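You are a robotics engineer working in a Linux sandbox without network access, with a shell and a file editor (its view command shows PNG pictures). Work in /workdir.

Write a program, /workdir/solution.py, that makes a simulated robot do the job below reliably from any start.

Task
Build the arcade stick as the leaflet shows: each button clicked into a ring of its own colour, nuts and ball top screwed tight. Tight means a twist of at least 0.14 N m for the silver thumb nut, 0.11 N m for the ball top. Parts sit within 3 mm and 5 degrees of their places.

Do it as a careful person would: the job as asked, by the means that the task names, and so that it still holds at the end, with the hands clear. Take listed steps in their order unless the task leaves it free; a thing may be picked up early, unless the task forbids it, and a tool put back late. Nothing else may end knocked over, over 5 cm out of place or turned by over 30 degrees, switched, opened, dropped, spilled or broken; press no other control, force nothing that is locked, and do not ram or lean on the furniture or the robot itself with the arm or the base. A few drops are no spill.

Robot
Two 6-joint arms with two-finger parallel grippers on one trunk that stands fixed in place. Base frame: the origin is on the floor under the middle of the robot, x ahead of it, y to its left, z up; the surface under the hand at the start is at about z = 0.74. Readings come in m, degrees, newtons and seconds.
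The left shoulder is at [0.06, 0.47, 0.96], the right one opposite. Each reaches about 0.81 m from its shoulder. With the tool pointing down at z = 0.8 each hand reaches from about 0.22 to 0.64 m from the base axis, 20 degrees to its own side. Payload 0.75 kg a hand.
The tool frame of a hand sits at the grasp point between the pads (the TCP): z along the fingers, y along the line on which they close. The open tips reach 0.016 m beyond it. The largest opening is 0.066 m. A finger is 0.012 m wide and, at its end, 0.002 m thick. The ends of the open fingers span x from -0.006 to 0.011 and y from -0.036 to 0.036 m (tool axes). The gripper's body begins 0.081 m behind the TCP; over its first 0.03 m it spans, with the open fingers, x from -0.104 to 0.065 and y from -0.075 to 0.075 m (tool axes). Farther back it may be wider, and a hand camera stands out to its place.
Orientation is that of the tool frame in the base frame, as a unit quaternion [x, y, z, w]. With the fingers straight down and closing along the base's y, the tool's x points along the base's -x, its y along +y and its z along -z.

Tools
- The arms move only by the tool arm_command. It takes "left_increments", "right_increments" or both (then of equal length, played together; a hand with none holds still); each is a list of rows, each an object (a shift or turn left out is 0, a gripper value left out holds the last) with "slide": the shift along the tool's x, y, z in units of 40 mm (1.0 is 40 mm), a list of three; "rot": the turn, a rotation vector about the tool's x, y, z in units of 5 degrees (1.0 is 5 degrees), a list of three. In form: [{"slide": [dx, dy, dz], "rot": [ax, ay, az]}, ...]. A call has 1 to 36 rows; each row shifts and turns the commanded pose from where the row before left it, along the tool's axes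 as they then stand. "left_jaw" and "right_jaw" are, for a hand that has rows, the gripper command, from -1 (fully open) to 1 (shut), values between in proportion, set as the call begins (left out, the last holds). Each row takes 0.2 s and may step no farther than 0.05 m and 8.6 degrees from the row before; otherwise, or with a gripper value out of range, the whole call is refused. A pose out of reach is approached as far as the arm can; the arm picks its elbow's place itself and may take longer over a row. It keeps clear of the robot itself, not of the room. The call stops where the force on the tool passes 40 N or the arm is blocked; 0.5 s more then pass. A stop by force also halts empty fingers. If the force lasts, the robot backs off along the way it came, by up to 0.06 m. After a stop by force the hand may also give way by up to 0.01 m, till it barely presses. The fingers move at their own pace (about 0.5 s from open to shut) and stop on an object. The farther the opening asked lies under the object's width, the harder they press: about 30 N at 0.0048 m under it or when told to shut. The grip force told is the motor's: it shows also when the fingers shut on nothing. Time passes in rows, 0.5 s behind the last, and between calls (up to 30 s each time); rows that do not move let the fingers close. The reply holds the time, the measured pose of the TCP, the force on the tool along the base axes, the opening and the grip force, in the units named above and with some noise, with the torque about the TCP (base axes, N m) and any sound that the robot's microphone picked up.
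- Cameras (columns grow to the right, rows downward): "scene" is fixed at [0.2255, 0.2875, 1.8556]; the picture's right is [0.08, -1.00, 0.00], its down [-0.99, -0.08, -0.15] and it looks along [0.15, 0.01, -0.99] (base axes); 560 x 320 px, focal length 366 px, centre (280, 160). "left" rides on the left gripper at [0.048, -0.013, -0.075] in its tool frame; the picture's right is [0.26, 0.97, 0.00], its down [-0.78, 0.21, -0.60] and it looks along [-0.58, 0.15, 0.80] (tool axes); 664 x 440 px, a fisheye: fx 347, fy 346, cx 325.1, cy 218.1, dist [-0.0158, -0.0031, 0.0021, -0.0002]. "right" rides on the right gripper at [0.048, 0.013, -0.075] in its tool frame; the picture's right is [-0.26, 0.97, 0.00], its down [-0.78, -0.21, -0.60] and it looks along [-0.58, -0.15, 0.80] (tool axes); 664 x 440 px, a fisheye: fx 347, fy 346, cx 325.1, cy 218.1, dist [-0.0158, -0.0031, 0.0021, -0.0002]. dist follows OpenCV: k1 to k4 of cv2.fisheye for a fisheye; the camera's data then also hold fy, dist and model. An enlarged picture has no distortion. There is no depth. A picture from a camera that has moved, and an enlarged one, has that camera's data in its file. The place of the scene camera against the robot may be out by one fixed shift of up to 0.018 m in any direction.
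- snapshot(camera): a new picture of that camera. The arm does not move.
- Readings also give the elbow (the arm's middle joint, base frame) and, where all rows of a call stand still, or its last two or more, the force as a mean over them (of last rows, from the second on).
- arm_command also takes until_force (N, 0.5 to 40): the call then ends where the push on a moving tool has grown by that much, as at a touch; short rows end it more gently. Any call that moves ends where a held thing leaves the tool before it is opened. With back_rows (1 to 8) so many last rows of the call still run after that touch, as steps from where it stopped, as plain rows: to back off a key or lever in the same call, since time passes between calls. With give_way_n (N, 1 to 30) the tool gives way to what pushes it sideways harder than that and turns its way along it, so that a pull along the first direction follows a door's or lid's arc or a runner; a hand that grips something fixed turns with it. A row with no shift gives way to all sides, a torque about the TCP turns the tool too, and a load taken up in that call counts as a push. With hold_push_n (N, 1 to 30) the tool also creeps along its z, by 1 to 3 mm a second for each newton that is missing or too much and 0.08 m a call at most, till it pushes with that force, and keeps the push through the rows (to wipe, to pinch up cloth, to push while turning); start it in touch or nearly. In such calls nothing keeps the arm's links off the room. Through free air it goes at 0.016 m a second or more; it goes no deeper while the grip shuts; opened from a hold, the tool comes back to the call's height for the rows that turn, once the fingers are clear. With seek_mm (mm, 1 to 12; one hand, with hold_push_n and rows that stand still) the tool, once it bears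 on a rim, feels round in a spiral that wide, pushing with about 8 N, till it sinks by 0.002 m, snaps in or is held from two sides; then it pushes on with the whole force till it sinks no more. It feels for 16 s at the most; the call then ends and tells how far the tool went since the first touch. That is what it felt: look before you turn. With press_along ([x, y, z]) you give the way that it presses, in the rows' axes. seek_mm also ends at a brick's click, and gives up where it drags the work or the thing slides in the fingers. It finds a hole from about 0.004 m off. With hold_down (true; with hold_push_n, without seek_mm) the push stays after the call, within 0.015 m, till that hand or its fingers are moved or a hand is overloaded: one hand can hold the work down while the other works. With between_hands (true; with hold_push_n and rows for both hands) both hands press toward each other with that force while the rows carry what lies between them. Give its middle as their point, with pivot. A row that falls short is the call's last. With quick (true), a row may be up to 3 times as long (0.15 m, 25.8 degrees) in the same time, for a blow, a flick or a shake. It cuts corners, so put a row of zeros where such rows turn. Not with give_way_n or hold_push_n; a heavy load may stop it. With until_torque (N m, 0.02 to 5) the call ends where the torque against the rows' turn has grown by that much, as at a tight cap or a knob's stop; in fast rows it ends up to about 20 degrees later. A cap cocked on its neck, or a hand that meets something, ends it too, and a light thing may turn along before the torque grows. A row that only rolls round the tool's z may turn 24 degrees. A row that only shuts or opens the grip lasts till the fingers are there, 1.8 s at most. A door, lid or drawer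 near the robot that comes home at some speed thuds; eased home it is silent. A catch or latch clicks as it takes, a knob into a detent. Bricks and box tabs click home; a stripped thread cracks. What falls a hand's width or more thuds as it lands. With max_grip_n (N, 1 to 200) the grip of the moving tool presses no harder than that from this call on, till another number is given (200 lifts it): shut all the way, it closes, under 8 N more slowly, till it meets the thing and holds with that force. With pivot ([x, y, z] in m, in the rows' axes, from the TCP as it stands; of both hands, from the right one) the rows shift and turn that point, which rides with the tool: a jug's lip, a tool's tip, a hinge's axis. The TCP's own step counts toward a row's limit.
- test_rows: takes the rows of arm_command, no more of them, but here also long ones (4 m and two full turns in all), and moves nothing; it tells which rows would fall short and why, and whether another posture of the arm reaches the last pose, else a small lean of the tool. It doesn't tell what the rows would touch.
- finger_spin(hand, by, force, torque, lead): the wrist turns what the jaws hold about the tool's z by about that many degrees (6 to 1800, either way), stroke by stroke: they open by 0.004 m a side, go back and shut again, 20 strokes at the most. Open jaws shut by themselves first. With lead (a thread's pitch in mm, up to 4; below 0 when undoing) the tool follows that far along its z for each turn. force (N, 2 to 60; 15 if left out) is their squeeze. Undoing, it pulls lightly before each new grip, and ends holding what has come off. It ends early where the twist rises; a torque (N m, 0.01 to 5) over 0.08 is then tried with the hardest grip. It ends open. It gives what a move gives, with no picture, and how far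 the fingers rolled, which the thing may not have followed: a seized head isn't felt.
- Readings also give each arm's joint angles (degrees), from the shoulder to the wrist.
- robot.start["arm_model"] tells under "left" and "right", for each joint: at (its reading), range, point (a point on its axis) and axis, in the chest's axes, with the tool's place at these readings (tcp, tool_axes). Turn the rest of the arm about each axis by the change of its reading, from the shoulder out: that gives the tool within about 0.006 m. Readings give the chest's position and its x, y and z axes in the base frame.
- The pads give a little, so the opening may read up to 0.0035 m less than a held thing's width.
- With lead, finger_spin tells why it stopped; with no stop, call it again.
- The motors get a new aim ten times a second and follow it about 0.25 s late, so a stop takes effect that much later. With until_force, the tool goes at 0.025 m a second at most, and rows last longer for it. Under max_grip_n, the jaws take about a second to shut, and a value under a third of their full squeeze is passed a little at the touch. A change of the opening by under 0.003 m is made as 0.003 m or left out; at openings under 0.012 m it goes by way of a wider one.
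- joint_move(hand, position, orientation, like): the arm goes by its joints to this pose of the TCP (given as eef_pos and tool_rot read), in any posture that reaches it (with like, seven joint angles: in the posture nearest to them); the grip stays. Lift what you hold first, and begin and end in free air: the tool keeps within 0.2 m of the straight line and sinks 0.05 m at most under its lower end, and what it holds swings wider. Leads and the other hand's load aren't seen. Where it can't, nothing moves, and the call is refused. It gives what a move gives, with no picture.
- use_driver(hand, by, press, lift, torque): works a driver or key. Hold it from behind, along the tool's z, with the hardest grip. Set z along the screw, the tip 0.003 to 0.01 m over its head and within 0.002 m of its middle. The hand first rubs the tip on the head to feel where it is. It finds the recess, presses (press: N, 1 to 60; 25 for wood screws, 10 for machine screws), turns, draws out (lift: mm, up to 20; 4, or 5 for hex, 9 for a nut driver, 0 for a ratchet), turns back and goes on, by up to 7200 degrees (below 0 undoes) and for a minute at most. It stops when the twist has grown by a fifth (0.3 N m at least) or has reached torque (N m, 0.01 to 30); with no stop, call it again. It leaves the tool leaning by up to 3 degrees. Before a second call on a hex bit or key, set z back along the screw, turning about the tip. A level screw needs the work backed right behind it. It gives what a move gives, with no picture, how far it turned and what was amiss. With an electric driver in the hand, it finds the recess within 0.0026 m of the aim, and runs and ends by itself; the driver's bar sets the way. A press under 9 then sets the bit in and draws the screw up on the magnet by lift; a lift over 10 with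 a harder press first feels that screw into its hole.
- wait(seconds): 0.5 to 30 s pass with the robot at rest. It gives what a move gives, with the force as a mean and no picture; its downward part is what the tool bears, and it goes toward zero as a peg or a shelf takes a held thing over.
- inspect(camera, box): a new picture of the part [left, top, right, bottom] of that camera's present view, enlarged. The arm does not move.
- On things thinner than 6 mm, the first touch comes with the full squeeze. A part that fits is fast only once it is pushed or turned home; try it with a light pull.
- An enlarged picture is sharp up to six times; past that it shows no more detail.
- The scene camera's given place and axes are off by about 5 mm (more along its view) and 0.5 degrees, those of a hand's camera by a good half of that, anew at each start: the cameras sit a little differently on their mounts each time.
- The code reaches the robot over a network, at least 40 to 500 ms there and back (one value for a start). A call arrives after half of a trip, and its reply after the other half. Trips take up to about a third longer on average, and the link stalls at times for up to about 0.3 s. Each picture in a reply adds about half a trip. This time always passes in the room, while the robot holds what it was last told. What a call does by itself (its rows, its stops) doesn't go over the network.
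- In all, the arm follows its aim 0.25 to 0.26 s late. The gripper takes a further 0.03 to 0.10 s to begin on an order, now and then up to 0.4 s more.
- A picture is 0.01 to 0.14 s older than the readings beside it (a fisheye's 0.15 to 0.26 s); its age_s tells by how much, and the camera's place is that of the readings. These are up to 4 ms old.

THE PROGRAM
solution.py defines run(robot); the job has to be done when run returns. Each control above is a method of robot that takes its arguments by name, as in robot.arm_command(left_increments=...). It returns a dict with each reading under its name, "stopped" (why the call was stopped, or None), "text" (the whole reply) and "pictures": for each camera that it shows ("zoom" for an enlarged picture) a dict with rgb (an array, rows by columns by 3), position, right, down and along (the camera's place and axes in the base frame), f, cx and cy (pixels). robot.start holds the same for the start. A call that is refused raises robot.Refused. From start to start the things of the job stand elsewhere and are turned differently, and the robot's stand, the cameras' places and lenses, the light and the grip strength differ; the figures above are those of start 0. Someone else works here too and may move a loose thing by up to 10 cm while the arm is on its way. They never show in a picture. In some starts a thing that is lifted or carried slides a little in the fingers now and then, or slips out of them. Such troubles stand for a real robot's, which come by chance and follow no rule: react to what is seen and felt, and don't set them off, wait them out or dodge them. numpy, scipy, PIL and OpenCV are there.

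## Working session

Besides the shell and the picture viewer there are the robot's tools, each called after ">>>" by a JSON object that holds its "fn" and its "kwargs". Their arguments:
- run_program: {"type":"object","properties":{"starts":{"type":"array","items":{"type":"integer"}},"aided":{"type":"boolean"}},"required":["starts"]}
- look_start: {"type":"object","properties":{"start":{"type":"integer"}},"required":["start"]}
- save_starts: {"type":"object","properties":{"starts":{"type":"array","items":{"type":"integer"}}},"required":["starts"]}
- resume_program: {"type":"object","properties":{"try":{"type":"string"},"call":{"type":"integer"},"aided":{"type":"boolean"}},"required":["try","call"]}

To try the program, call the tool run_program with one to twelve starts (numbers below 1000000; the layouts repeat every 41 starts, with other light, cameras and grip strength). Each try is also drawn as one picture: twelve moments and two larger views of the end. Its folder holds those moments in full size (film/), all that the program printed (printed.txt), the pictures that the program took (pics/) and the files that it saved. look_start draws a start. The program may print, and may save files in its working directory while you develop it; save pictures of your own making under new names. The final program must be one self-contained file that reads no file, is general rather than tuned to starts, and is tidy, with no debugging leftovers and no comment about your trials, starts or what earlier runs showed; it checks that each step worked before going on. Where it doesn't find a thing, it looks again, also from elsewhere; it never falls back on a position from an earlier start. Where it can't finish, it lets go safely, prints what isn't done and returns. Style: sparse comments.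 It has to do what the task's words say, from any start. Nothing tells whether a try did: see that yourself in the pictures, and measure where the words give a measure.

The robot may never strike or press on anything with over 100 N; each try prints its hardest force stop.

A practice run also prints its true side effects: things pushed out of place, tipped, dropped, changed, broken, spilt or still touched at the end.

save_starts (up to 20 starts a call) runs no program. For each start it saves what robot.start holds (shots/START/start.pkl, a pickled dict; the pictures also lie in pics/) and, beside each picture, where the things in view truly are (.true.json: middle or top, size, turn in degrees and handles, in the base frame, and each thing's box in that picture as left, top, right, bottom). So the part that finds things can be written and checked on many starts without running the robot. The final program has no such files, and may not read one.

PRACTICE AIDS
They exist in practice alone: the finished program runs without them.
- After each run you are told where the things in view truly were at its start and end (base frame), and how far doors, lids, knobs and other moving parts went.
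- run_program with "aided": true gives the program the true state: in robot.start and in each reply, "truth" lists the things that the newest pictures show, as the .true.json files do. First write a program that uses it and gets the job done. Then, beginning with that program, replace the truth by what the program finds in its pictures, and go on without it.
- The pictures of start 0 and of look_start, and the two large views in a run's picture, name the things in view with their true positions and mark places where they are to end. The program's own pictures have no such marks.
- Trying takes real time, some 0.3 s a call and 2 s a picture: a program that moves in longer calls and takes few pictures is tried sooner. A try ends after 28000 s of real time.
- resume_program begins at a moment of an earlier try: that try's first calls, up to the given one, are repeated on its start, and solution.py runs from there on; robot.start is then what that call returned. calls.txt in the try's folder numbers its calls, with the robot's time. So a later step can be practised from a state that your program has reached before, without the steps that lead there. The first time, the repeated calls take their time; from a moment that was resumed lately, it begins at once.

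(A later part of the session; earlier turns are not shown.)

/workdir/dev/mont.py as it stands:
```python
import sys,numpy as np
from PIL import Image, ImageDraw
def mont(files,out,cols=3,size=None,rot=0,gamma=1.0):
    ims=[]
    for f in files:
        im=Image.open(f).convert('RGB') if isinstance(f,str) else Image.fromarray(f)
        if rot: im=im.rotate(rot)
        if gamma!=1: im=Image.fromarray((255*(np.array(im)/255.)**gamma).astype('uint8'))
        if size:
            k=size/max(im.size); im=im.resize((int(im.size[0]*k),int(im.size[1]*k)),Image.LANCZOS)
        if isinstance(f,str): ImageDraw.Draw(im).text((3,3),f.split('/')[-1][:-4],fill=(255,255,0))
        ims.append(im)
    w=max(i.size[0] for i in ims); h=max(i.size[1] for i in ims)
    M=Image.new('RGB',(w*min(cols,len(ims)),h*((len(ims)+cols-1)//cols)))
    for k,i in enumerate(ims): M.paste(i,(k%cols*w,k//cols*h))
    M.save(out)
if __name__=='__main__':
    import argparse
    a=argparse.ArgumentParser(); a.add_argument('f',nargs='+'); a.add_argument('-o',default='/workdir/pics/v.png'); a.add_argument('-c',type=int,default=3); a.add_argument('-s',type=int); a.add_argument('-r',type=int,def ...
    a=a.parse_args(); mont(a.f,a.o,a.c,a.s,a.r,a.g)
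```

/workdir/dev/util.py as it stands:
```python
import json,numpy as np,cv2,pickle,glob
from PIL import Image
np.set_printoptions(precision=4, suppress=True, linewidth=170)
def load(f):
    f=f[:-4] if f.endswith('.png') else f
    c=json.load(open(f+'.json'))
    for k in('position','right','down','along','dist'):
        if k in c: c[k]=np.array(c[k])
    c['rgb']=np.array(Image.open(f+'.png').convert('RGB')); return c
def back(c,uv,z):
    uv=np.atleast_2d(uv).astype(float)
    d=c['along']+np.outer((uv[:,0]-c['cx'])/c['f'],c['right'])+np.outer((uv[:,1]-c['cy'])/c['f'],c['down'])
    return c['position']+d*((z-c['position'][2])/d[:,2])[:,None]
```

>>> {"fn": "run_program", "kwargs": {"starts": [0,3,9]}}

```text
start 0: the program ran to its end; ended at 81 s after 86 calls; force stops 2, the hardest at 52 N; side effects: as case is still touched; picture: runs/007_start0/film.png
truly, at the start (base frame, m): steel weight middle [0.564, 0.295, 0.756], turned 81.0 degrees; encoder board middle [0.602, 0.475, 0.755], turned 154.0 degrees; lever unit middle [0.562, 0.71, 0.794], turned -85.0 degrees; button panel middle [0.405, 0.628, 0.772], turned -90.0 degrees; dust washer middle [0.57, 0.128, 0.761], turned 90.0 degrees; shaft sleeve middle [0.319, 0.005, 0.762], turned 149.0 degrees; silver thumb nut middle [0.452, 0.157, 0.755], turned -133.0 degrees; silver thumb nut middle [0.485, 0.073, 0.755], turned 90.0 degrees; silver thumb nut middle [0.526, -0.052, 0.755], turned 16.0 degrees; silver thumb nut middle [0.309, -0.088, 0.755], turned 110.0 degrees; red arcade button middle [0.332, 0.071, 0.763], turned 156.0 degrees; red arcade button middle [0.517, 0.024, 0.763], turned -63.0 degrees; yellow arcade button middle [0.318, 0.143, 0.763], turned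 -155.0 degrees; yellow arcade button middle [0.434, -0.078, 0.763], turned 44.0 degrees; green arcade button middle [0.522, -0.101, 0.763], turned -94.0 degrees; green arcade button middle [0.298, 0.25, 0.763], turned -123.0 degrees
truly, at the end (base frame, m): steel weight middle [0.564, 0.295, 0.755], turned 81.0 degrees; encoder board middle [0.602, 0.475, 0.755], turned 154.0 degrees; lever unit middle [0.562, 0.71, 0.794], turned -85.0 degrees; button panel middle [0.405, 0.628, 0.77], turned -90.0 degrees; dust washer middle [0.57, 0.128, 0.76], turned 90.0 degrees; shaft sleeve middle [0.319, 0.005, 0.762], turned 149.0 degrees; silver thumb nut middle [0.452, 0.157, 0.754], turned -133.0 degrees; silver thumb nut middle [0.485, 0.073, 0.754], turned 90.0 degrees; silver thumb nut middle [0.526, -0.052, 0.754], turned 16.0 degrees; silver thumb nut middle [0.309, -0.088, 0.754], turned 110.0 degrees; red arcade button middle [0.332, 0.071, 0.762], turned 156.0 degrees; red arcade button middle [0.517, 0.024, 0.762], turned -63.0 degrees; yellow arcade button middle [0.318, 0.143, 0.762], turned -155.0 degrees; yellow arcade button middle [0.434, -0.078, 0.762], turned 44.0 degrees; green arcade button middle [0.522, -0.101, 0.762], turned -94.0 degrees; green arcade button middle [0.298, 0.25, 0.762], turned -123.0 degrees
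began 1798598320.993178
 t 5.4 p [0.5392 0.5279 1.0074] err [-60.8 -92.1  27.4] rot [-7.23 32.82  3.25] F [0.5, -0.3, 1.6] w 0.0661 g 0.1 None dt 2.0 []
 t 6.7 p [0.5397 0.5268 1.0047] err [-60.3 -93.2  24.7] rot [67.8  37.58  7.7 ] F [-0.8, 0.4, 0.3] w 0.0661 g 0.1 None dt 0.9 []
 t 14.9 p [0.4682 0.5351 0.9951] err [-81.8 -64.9  65.1] rot [68.16 37.42  7.06] F [-2.2, 1.8, 0.3] w 0.0661 g 0.1 None dt 1.0 []
 t 16.4 p [0.4681 0.5349 0.9948] err [-81.9 -65.1  64.8] rot [68.2  37.57  7.19] F [-3.6, -0.1, -1.0] w 0.05 g 0.0 None dt 0.7 []
 t 17.9 p [0.4682 0.535  0.9947] err [-81.8 -65.   64.7] rot [68.2  37.57  7.19] F [-0.4, -0.3, 1.1] w 0.0329 g 0.0 None dt 1.0 []
 t 19.6 p [0.4683 0.535  0.9947] err [-81.7 -65.   64.7] rot [68.03 37.67  7.19] F [0.0, -0.2, 0.4] w 0.0171 g 0.1 None dt 0.9 []
 t 21.3 p [0.4683 0.5351 0.9946] err [-81.7 -64.9  64.6] rot [68.03 37.67  7.19] F [-0.8, 0.0, 0.9] w 0.0 g 23.0 None dt 1.0 []
 t 24.8 p [0.4684 0.5352 0.9945] err [-81.6 -64.8  64.5] rot [68.03 37.67  7.19] F [-0.6, 0.0, -0.4] w 0.0 g 23.9 None dt 0.9 []
 t 26.5 p [0.4685 0.5353 0.9945] err [-81.5 -64.7  64.5] rot [68.03 37.67  7.19] F [-0.1, 0.6, -0.1] w 0.0 g 23.7 None dt 1.1 []
 t 28.2 p [0.4685 0.5353 0.9944] err [-81.5 -64.7  64.4] rot [68.03 37.67  7.19] F [-1.9, 1.1, -0.3] w 0.0 g 23.2 None dt 0.8 []
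ended 1798598423.6466172 102.65343976020813 80.9

start 3: the program ran to its end; ended at 90 s after 80 calls; force stops 0; side effects: none; picture: runs/007_start3/film.png
truly, at the start (base frame, m): steel weight middle [0.604, 0.117, 0.756], turned 125.0 degrees; lever unit middle [0.578, 0.511, 0.794], turned 67.0 degrees; button panel middle [0.405, 0.378, 0.772], turned -90.0 degrees; dust washer middle [0.57, -0.122, 0.761], turned 90.0 degrees; shaft sleeve middle [0.516, -0.29, 0.762], turned 90.0 degrees; silver thumb nut middle [0.454, -0.12, 0.755], turned 86.0 degrees; silver thumb nut middle [0.544, -0.177, 0.755], turned 136.0 degrees; silver thumb nut middle [0.513, -0.24, 0.755], turned 173.0 degrees; silver thumb nut middle [0.488, -0.338, 0.755], turned 90.0 degrees; red arcade button middle [0.408, -0.139, 0.763], turned 67.0 degrees; red arcade button middle [0.478, -0.294, 0.763], turned 177.0 degrees; yellow arcade button middle [0.311, -0.084, 0.763], turned 108.0 degrees; yellow arcade button middle [0.415, -0.307, 0.763], turned 90.0 degrees; green arcade button middle [0.418, -0.21, 0.763], turned 77.0 degrees; green arcade button middle [0.304, 0.074, 0.763], turned 115.0 degrees; blue arcade button middle [0.579, -0.24, 0.763], turned -179.0 degrees
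truly, at the end (base frame, m): steel weight middle [0.604, 0.117, 0.756], turned 125.0 degrees; encoder board middle [0.528, 0.303, 0.755], turned -171.0 degrees; lever unit middle [0.578, 0.511, 0.794], turned 67.0 degrees; button panel middle [0.405, 0.378, 0.772], turned -90.0 degrees; dust washer middle [0.57, -0.122, 0.761], turned 90.0 degrees; shaft sleeve middle [0.516, -0.29, 0.762], turned 90.0 degrees; silver thumb nut middle [0.454, -0.12, 0.755], turned 86.0 degrees; silver thumb nut middle [0.544, -0.177, 0.755], turned 136.0 degrees; silver thumb nut middle [0.513, -0.24, 0.755], turned 173.0 degrees; silver thumb nut middle [0.488, -0.338, 0.755], turned 90.0 degrees; red arcade button middle [0.408, -0.139, 0.763], turned 67.0 degrees; red arcade button middle [0.478, -0.294, 0.763], turned 177.0 degrees; yellow arcade button middle [0.311, -0.084, 0.763], turned 108.0 degrees; yellow arcade button middle [0.415, -0.307, 0.763], turned 90.0 degrees; green arcade button middle [0.418, -0.21, 0.763], turned 77.0 degrees; green arcade button middle [0.304, 0.074, 0.763], turned 115.0 degrees
began 1798598320.9728067
 t 6.9 p [0.5467 0.5994 0.9243] err [-3.3 -0.6 -5.7] rot [-1.03  0.57  0.46] F [-3.1, -0.6, -0.2] w 0.0661 g 0.0 None dt 1.2 []
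 t 9.4 p [0.547  0.599  0.9241] err [-3.  -1.  -5.9] rot [-1.03  0.46  0.23] F [-2.5, -0.6, -0.7] w 0.05 g 0.1 None dt 1.0 []
 t 11.9 p [0.5472 0.599  0.9241] err [-2.8 -1.  -5.9] rot [-1.03  0.46  0.23] F [-0.4, 0.1, -0.3] w 0.0329 g 0.0 None dt 1.1 []
 t 14.3 p [0.5473 0.599  0.9241] err [-2.7 -1.  -5.9] rot [-1.03  0.46  0.23] F [-2.4, -1.0, -0.6] w 0.0169 g 0.0 None dt 1.0 []
 t 16.7 p [0.5474 0.599  0.924 ] err [-2.6 -1.  -6. ] rot [-1.03  0.46  0.23] F [-1.8, -0.3, 0.0] w 0.0 g 25.8 None dt 1.3 []
 t 21.2 p [0.5475 0.599  0.9239] err [-2.5 -1.  -6.1] rot [-1.03  0.46  0.23] F [-0.7, -0.4, -0.5] w 0.0 g 25.7 None dt 1.0 []
 t 23.7 p [0.5479 0.5988 0.9238] err [-2.1 -1.2 -6.2] rot [-1.03  0.46  0.23] F [-0.9, 0.0, -0.1] w 0.0 g 25.7 None dt 1.3 []
 t 26.1 p [0.5479 0.5988 0.9237] err [-2.1 -1.2 -6.3] rot [-1.03  0.46  0.23] F [-0.9, -0.5, -0.1] w 0.0 g 25.1 None dt 1.2 []
ended 1798598394.7074335 73.73462724685669 89.9

start 9: the program ran to its end; ended at 108 s after 80 calls; force stops 0; side effects: none; picture: runs/007_start9/film.png
truly, at the start (base frame, m): steel weight middle [0.589, 0.126, 0.756], turned 94.0 degrees; encoder board middle [0.521, 0.377, 0.755], turned -13.0 degrees; lever unit middle [0.558, 0.526, 0.794], turned -114.0 degrees; button panel middle [0.405, 0.478, 0.772], turned -90.0 degrees; dust washer middle [0.57, -0.022, 0.761], turned 90.0 degrees; shaft sleeve middle [0.443, -0.182, 0.762], turned -139.0 degrees; silver thumb nut middle [0.476, 0.014, 0.755], turned 9.0 degrees; silver thumb nut middle [0.472, -0.053, 0.755], turned 179.0 degrees; silver thumb nut middle [0.585, -0.087, 0.755], turned -31.0 degrees; silver thumb nut middle [0.492, -0.108, 0.755], turned 153.0 degrees; red arcade button middle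 [0.415, -0.077, 0.763], turned 90.0 degrees; red arcade button middle [0.516, -0.171, 0.763], turned -47.0 degrees; yellow arcade button middle [0.314, -0.012, 0.763], turned -69.0 degrees; yellow arcade button middle [0.429, -0.236, 0.763], turned -66.0 degrees; green arcade button middle [0.54, -0.099, 0.763], turned -5.0 degrees; green arcade button middle [0.612, -0.251, 0.763], turned 92.0 degrees
truly, at the end (base frame, m): steel weight middle [0.589, 0.126, 0.756], turned 94.0 degrees; encoder board middle [0.521, 0.377, 0.755], turned -13.0 degrees; lever unit middle [0.558, 0.526, 0.794], turned -114.0 degrees; button panel middle [0.405, 0.478, 0.772], turned -90.0 degrees; dust washer middle [0.57, -0.022, 0.761], turned 90.0 degrees; shaft sleeve middle [0.443, -0.182, 0.762], turned -139.0 degrees; silver thumb nut middle [0.476, 0.014, 0.755], turned 9.0 degrees; silver thumb nut middle [0.472, -0.053, 0.755], turned 179.0 degrees; silver thumb nut middle [0.585, -0.087, 0.755], turned -31.0 degrees; silver thumb nut middle [0.492, -0.108, 0.755], turned 153.0 degrees; red arcade button middle [0.415, -0.077, 0.763], turned 90.0 degrees; red arcade button middle [0.516, -0.171, 0.763], turned -47.0 degrees; yellow arcade button middle [0.314, -0.012, 0.763], turned -69.0 degrees; yellow arcade button middle [0.429, -0.236, 0.763], turned -66.0 degrees; green arcade button middle [0.54, -0.099, 0.763], turned -5.0 degrees; green arcade button middle [0.612, -0.251, 0.763], turned 92.0 degrees
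began 1798598320.9492362
 t 7.0 p [0.5473 0.599  0.9231] err [-2.7 -1.  -6.9] rot [-0.69  0.69  0.11] F [-3.0, -1.0, -0.3] w 0.0659 g 0.0 None dt 1.2 []
 t 10.5 p [0.5481 0.5978 0.9227] err [-1.9 -2.2 -7.3] rot [-1.15  0.8   0.23] F [-3.5, -1.2, -0.6] w 0.0499 g 0.0 None dt 1.4 []
 t 13.8 p [0.5484 0.5979 0.9229] err [-1.6 -2.1 -7.1] rot [-1.15  0.8   0.23] F [-1.9, -1.5, 0.1] w 0.033 g 0.1 None dt 1.4 []
 t 17.1 p [0.5487 0.598  0.9227] err [-1.3 -2.  -7.3] rot [-1.15  0.69  0.23] F [-1.8, -1.5, -0.1] w 0.016 g 0.0 None dt 1.6 []
 t 20.4 p [0.5489 0.5981 0.9227] err [-1.1 -1.9 -7.3] rot [-1.15  0.69  0.23] F [-1.4, -0.2, 0.1] w 0.0 g 24.3 None dt 1.1 []
 t 25.7 p [0.5489 0.5983 0.9225] err [-1.1 -1.7 -7.5] rot [-1.15  0.8   0.23] F [-0.8, -0.5, 0.2] w 0.0 g 24.6 None dt 1.4 []
 t 28.8 p [0.5489 0.5984 0.9224] err [-1.1 -1.6 -7.6] rot [-1.15  0.8   0.23] F [-1.6, 0.3, 0.4] w 0.0 g 24.3 None dt 1.0 []
 t 32.1 p [0.5489 0.5984 0.9222] err [-1.1 -1.6 -7.8] rot [-1.15  0.8   0.23] F [-0.4, 0.1, 0.3] w 0.0 g 24.2 None dt 1.5 []
ended 1798598408.374593 87.42535710334778 107.4
```

```bash
cd /workdir; grep -h -E "began|ended" runs/00[789]*/printed.txt; ls runs/007*/pics/*.png
```

```text
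began 1798598320.993178
ended 1798598423.6466172 102.65343976020813 80.9
began 1798598320.9728067
ended 1798598394.7074335 73.73462724685669 89.9
began 1798598320.9492362
ended 1798598408.374593 87.42535710334778 107.4
runs/007_start0/pics/000_left.png
runs/007_start0/pics/000_right.png
runs/007_start0/pics/000_scene.png
runs/007_start0/pics/004_zoom.png
runs/007_start0/pics/006_zoom.png
runs/007_start0/pics/008_zoom.png
runs/007_start0/pics/012_left.png
runs/007_start0/pics/013_zoom.png
runs/007_start0/pics/015_left.png
runs/007_start0/pics/016_zoom.png
runs/007_start0/pics/018_left.png
runs/007_start0/pics/019_zoom.png
runs/007_start0/pics/022_left.png
runs/007_start0/pics/023_zoom.png
runs/007_start0/pics/025_left.png
runs/007_start0/pics/026_zoom.png
runs/007_start0/pics/030_right.png
runs/007_start0/pics/031_zoom.png
runs/007_start0/pics/033_right.png
runs/007_start0/pics/034_zoom.png
runs/007_start0/pics/036_right.png
runs/007_start0/pics/037_zoom.png
runs/007_start3/pics/000_left.png
runs/007_start3/pics/000_right.png
runs/007_start3/pics/000_scene.png
runs/007_start3/pics/005_left.png
runs/007_start3/pics/006_zoom.png
runs/007_start3/pics/008_left.png
runs/007_start3/pics/009_zoom.png
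runs/007_start3/pics/012_left.png
runs/007_start3/pics/013_zoom.png
runs/007_start3/pics/015_left.png
runs/007_start3/pics/016_zoom.png
runs/007_start3/pics/018_left.png
runs/007_start3/pics/020_zoom.png
runs/007_start3/pics/023_right.png
runs/007_start3/pics/024_zoom.png
runs/007_start3/pics/027_right.png
runs/007_start3/pics/028_zoom.png
runs/007_start3/pics/030_right.png
runs/007_start3/pics/031_zoom.png
runs/007_start9/pics/000_left.png
runs/007_start9/pics/000_right.png
runs/007_start9/pics/000_scene.png
runs/007_start9/pics/005_left.png
runs/007_start9/pics/006_zoom.png
runs/007_start9/pics/009_left.png
runs/007_start9/pics/010_zoom.png
runs/007_start9/pics/012_left.png
runs/007_start9/pics/013_zoom.png
runs/007_start9/pics/016_left.png
runs/007_start9/pics/017_zoom.png
runs/007_start9/pics/019_left.png
runs/007_start9/pics/020_zoom.png
runs/007_start9/pics/024_right.png
runs/007_start9/pics/025_zoom.png
runs/007_start9/pics/027_right.png
runs/007_start9/pics/029_zoom.png
runs/007_start9/pics/031_right.png
runs/007_start9/pics/032_zoom.png
```

```bash
cd /workdir; python3 -c "
import pickle
L=pickle.load(open('runs/007_start0/log.pkl','rb'))
std=set(L[0][2].keys())
for i,(n,k,r,p) in enumerate(L):
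    ex={a:b for a,b in r.items() if a not in std and 'joints allow' not in a}
    if n=='arm_command' and (r['stopped'] or ex): print(i,r['time'],r['left_eef_pos'],r['left_wrist_force'],r['stopped'],ex)
print(L[1][2]['text'][-500:])
"; python3 dev/mont.py runs/007_start0/pics/00[468]_zoom.png runs/007_start0/film/11*.png runs/007_start3/pics/{005,012,018}_left.png runs/007_start3/pics/{006,013,020}_zoom.png -c 4 -s 480 -g 0.7
```

```text
1 5.4 [0.5392, 0.5279, 1.0074] [0.5, -0.3, 1.6] None {'left hand out of reach, approached as far as the arm can': 'row 10 (row 10: joint 4 at its end (1 is at the shoulder); short by 0.008 m and 2.0 degrees)'}
3 6.7 [0.5397, 0.5268, 1.0047] [-0.8, 0.4, 0.3] None {'left hand out of reach, approached as far as the arm can': 'row 3 (row 3: joint 6 at its end (1 is at the shoulder); short by 0.001 m and 7.0 degrees)'}
5 10.1 [0.5399, 0.5237, 1.0049] [0.3, -0.7, 1.4] None {'left_mean force': [-0.12, -0.07, 0.24], 'right_mean force': [1.52, 1.16, -0.38]}
8 14.9 [0.4682, 0.5351, 0.9951] [-2.2, 1.8, 0.3] None {'left_mean force': [-3.36, 0.64, 0.24], 'right_mean force': [1.21, 0.53, -0.14]}
11 16.4 [0.4681, 0.5349, 0.9948] [-3.6, -0.1, -1.0] None {'left_mean force': [-3.13, 0.9, 0.46], 'right_mean force': [1.1, 0.66, -0.16]}
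14 17.9 [0.4682, 0.535, 0.9947] [-0.4, -0.3, 1.1] None {'left_mean force': [-1.17, 0.17, 0.63], 'right_mean force': [0.88, 0.36, -0.24]}
17 19.6 [0.4683, 0.535, 0.9947] [0.0, -0.2, 0.4] None {'left_mean force': [-0.95, -0.04, 0.24], 'right_mean force': [1.04, 0.56, -0.07]}
20 21.3 [0.4683, 0.5351, 0.9946] [-0.8, 0.0, 0.9] None {'left_mean force': [-1.12, 0.09, 0.1], 'right_mean force': [0.87, 0.48, -0.12]}
24 24.8 [0.4684, 0.5352, 0.9945] [-0.6, 0.0, -0.4] None {'left_mean force': [-0.71, 0.2, 0.36], 'right_mean force': [-3.3, -1.93, -0.69]}
27 26.5 [0.4685, 0.5353, 0.9945] [-0.1, 0.6, -0.1] None {'left_mean force': [-0.59, 0.25, 0.22], 'right_mean force': [-2.71, -1.76, -0.47]}
30 28.2 [0.4685, 0.5353, 0.9944] [-1.9, 1.1, -0.3] None {'left_mean force': [-0.84, 0.14, 0.05], 'right_mean force': [-2.8, -1.69, -0.69]}
36 34.5 [0.3024, 0.4426, 0.8754] [-0.8, 0.6, -1.5] None {'left_mean force': [-0.12, 0.04, -1.49], 'right_mean force': [1.52, 0.82, 0.27]}
37 35.6 [0.2825, 0.4459, 0.8784] [1.0, -0.7, -2.2] None {'left_mean force': [1.59, -0.94, -1.56], 'right_mean force': [1.74, 1.15, -0.03]}
39 37.5 [0.2902, 0.4487, 0.8592] [0.9, -1.0, 0.1] None {'left_mean force': [0.41, 0.09, -0.38], 'right_mean force': [1.09, 0.68, -0.34]}
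42 40.2 [0.3001, 0.4344, 0.8565] [1.4, -1.1, -0.6] None {'left_mean force': [0.73, -0.35, 0.71], 'right_mean force': [1.41, 0.6, 0.13]}
46 43.6 [0.3022, 0.4415, 0.8569] [-0.7, -0.4, 0.9] None {'left_mean force': [0.1, 0.0, 0.96], 'right_mean force': [1.22, 0.67, -0.33]}
48 45.5 [0.2895, 0.4196, 0.8859] [2.0, -1.0, -2.0] None {'left_mean force': [1.78, -1.36, -1.85], 'right_mean force': [0.93, 0.51, -0.25]}
49 46.9 [0.294, 0.4482, 0.8568] [-0.3, -0.3, 0.8] None {'left_mean force': [0.41, 0.17, 0.82], 'right_mean force': [0.78, 0.66, 0.12]}
51 48.8 [0.2734, 0.4387, 0.8756] [1.2, -1.1, -1.5] None {'left_mean force': [1.05, -1.34, -1.47], 'right_mean force': [0.95, 0.66, -0.03]}
53 50.8 [0.2872, 0.4427, 0.8578] [1.3, -0.2, 0.7] None {'left_mean force': [0.4, -0.44, 0.78], 'right_mean force': [0.75, 0.5, -0.24]}
56 53.7 [0.2846, 0.4554, 0.8599] [2.9, -0.4, -1.8] None {'left_mean force': [1.87, -1.14, -1.58], 'right_mean force': [0.76, 0.23, 0.1]}
59 56.4 [0.2932, 0.4368, 0.8592] [-1.5, 0.7, 0.5] None {'left_mean force': [-1.41, 0.92, 0.54], 'right_mean force': [0.89, 0.48, 0.03]}
60 58.0 [0.2854, 0.4183, 0.8095] [-2.4, -1.6, 4.9] stopped in row 4 (left hand): the force on the tool passed its limit at 52 N (the readings are from after the stop); the commanded pose is now the measured one {'stops so far': '1, the hardest at 52 N', 'stopped in row 4 (left hand)': 'the force on the tool passed its limit at 52 N (the readings are from after the stop); the commanded pose is now the measured one'}
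61 59.1 [0.2853, 0.4186, 0.8126] [0.7, 0.7, -1.8] None {'left_mean force': [0.73, -0.64, -2.06], 'right_mean force': [-0.09, -0.1, 0.58], 'stops so far': '1, the hardest at 52 N'}
62 59.9 [0.2827, 0.4228, 0.8131] [1.2, -2.5, 0.0] None {'stops so far': '1, the hardest at 52 N'}
63 60.6 [0.274, 0.4096, 0.8068] [1.5, -1.2, -1.1] None {'stops so far': '1, the hardest at 52 N'}
64 61.4 [0.286, 0.4207, 0.8194] [-0.5, 0.3, 0.5] None {'stops so far': '1, the hardest at 52 N'}
65 62.1 [0.2909, 0.4142, 0.8182] [-3.1, 0.3, 1.3] None {'stops so far': '1, the hardest at 52 N'}
66 62.9 [0.289, 0.4153, 0.8119] [-1.4, -0.3, 3.2] None {'stops so far': '1, the hardest at 52 N'}
67 63.6 [0.29, 0.4163, 0.8131] [0.6, 0.1, 0.7] None {'stops so far': '1, the hardest at 52 N'}
68 64.8 [0.2866, 0.4204, 0.812] [1.4, -0.3, 0.6] None {'left_mean force': [0.97, -0.64, 0.14], 'right_mean force': [0.33, -0.06, 0.38], 'stops so far': '1, the hardest at 52 N'}
69 65.5 [0.2839, 0.4217, 0.8119] [2.0, -1.1, -0.5] None {'stops so far': '1, the hardest at 52 N'}
70 66.6 [0.2933, 0.4149, 0.8163] [3.8, -3.2, 2.5] stopped in row 2 (left hand): the force on the tool passed its limit at 52 N (the readings are from after the stop); the commanded pose is now the measured one {'stops so far': '2, the hardest at 52 N', 'stopped in row 2 (left hand)': 'the force on the tool passed its limit at 52 N (the readings are from after the stop); the commanded pose is now the measured one'}
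71 67.5 [0.256, 0.4334, 0.8277] [8.8, -2.6, -3.1] None {'stops so far': '2, the hardest at 52 N'}
72 68.7 [0.2627, 0.4359, 0.8251] [-1.0, 2.0, 1.2] None {'left_mean force': [-1.14, 1.07, 1.36], 'right_mean force': [0.6, 0.03, 0.44], 'stops so far': '2, the hardest at 52 N'}
73 69.8 [0.257, 0.428, 0.8221] [3.9, 1.6, -1.0] None {'left_mean force': [4.12, 2.13, -1.21], 'right_mean force': [0.3, 0.15, 0.07], 'stops so far': '2, the hardest at 52 N'}
74 70.6 [0.2527, 0.4272, 0.8191] [14.6, -4.4, 2.0] None {'stops so far': '2, the hardest at 52 N'}
75 71.8 [0.2578, 0.4231, 0.8321] [-0.5, 0.8, -2.4] None {'left_mean force': [-0.38, 0.08, -1.31], 'right_mean force': [0.04, 0.02, -0.07], 'stops so far': '2, the hardest at 52 N'}
76 72.5 [0.2575, 0.4261, 0.8328] [1.6, -1.3, -0.5] None {'stops so far': '2, the hardest at 52 N'}
77 73.7 [0.2574, 0.424, 0.8243] [0.9, -0.1, 0.6] None {'left_mean force': [0.99, -0.52, 0.54], 'right_mean force': [-0.13, -0.02, 0.01], 'stops so far': '2, the hardest at 52 N'}
78 74.4 [0.2608, 0.4183, 0.8218] [-1.1, 1.5, 0.9] None {'stops so far': '2, the hardest at 52 N'}
79 75.2 [0.2515, 0.4205, 0.8264] [6.6, -1.3, -3.4] None {'stops so far': '2, the hardest at 52 N'}
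80 76.3 [0.2537, 0.4225, 0.8221] [2.0, -0.8, 4.7] None {'left_mean force': [2.45, -0.54, 4.78], 'right_mean force': [-0.09, 0.1, 0.44], 'stops so far': '2, the hardest at 52 N'}
81 77.1 [0.2573, 0.4345, 0.8175] [-3.9, -6.8, 15.5] None {'stops so far': '2, the hardest at 52 N'}
82 78.2 [0.248, 0.426, 0.8255] [8.3, 0.7, -3.8] None {'left_mean force': [7.73, 0.57, -2.35], 'right_mean force': [-0.05, 0.4, 0.07], 'stops so far': '2, the hardest at 52 N'}
83 79.0 [0.2596, 0.4282, 0.8234] [-1.2, 0.9, 1.4] None {'stops so far': '2, the hardest at 52 N'}
84 80.2 [0.2546, 0.4247, 0.8242] [-1.4, 0.2, 0.9] None {'left_mean force': [-0.77, 0.78, 0.73], 'right_mean force': [0.21, -0.16, 0.03], 'stops so far': '2, the hardest at 52 N'}
85 80.9 [0.2544, 0.4307, 0.8106] [-8.8, -1.4, 21.9] None {'stops so far': '2, the hardest at 52 N'}
8 m and 2.0 degrees)
right_eef_pos: [0.3016, -0.351, 0.9982]
right_tool_rot: [0.002, 1.0, 0.005, -0.001]
right_wrist_force: [2.3, 0.8, -0.8]
right_ft_torque: [-0.01, -0.06, -0.03]
right_gripper_width: 0.0661
right_gripper_force: 0.0
right_joint angles: [25.8, -15.7, 0.0, 118.6, 0.6, 77.0, 25.8]
right_elbow: [0.0379, -0.48, 1.265]
left joints allow a turn about the tool's z of: [330.0, -10.0]
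chest position: [-0.0002, 0.0001, 0.9601]
chest axes: [[1.0, 0.0, 0.0], [0.0, 1.0, 0.0], [0.0, 0.0, 1.0]]
```

View /workdir/pics/v.png

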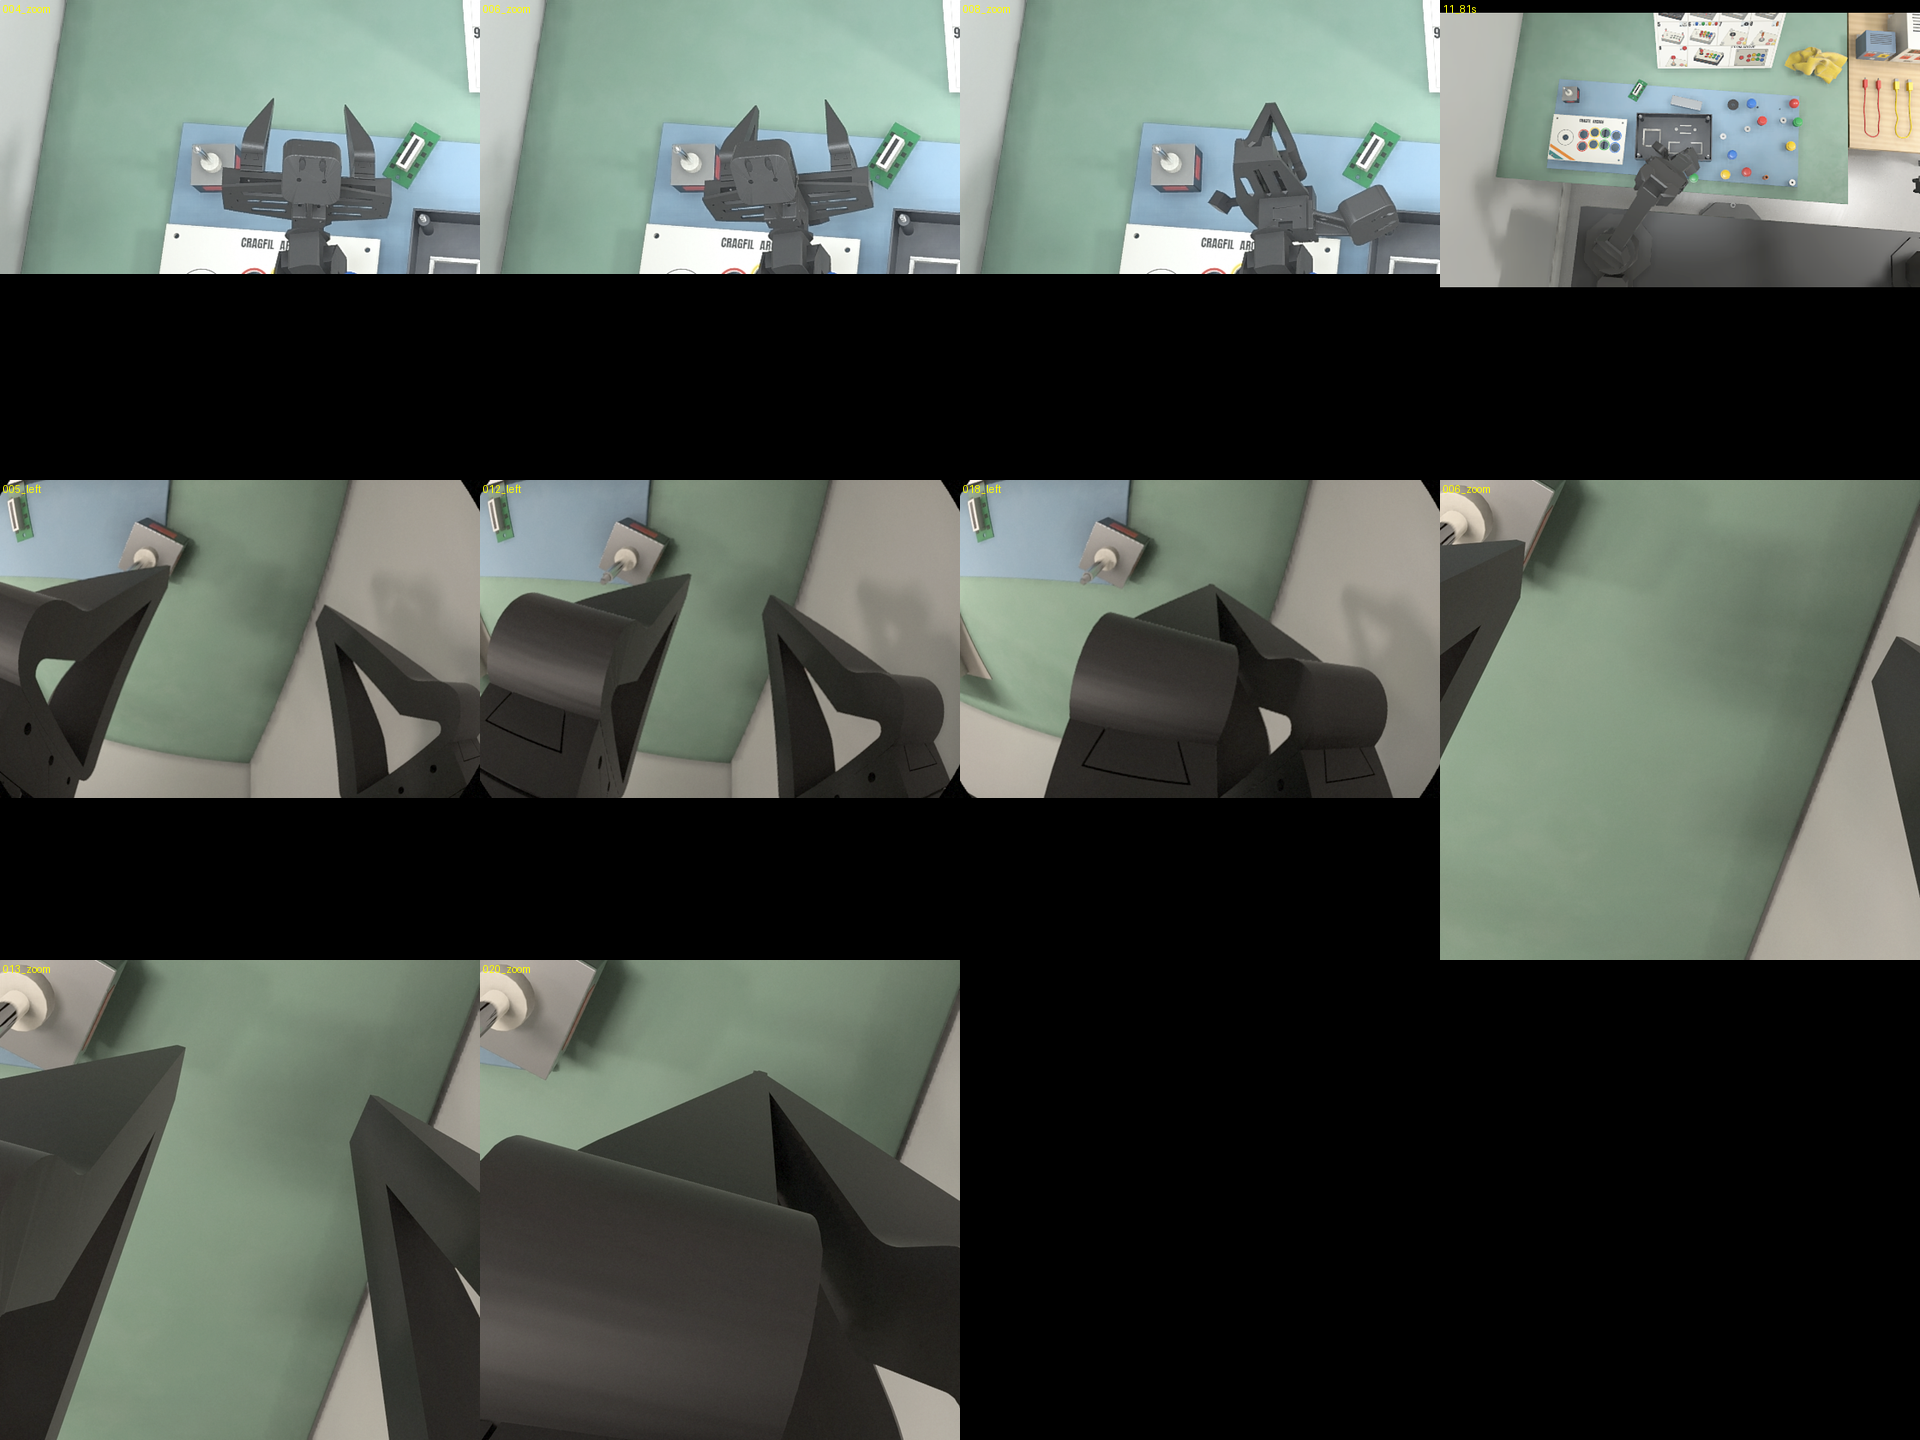

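```bash
cd /workdir
python3 -c "
import sys; sys.path.insert(0,'dev')
from util import *; from mont import mont
ims=[]
for h,(a,b) in (('left',((222,128),(430,178))),('right',((220,168),(438,115)))):
  for c in (a,b):
    for s in range(12):
        im=pickle.load(open(f'shots/{s}/start.pkl','rb'))['pictures'][h]['rgb']
        x=cv2.resize(im[c[1]-25:c[1]+25,c[0]-25:c[0]+25],None,fx=2.6,fy=2.6,interpolation=cv2.INTER_CUBIC); x[65,:]=255; x[:,65]=255; ims.append(x)
mont(ims,'pics/v.png',12,gamma=0.7)
"
```

```text
(no output)
```

View /workdir/pics/v.png

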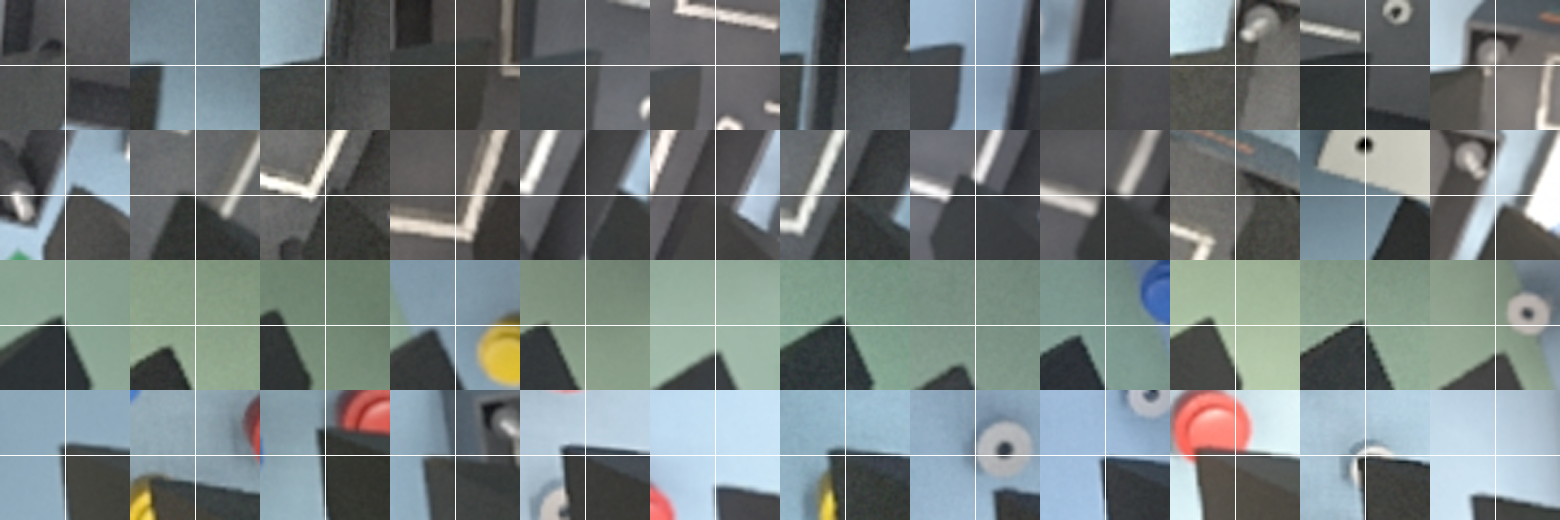

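```bash
cd /workdir; python3 dev/mont.py runs/007_start9/pics/{006,013}_zoom.png runs/007_start9/pics/009_left.png runs/007_start9/pics/027_right.png -c 2 -g 0.55
```

```text
(no output)
```

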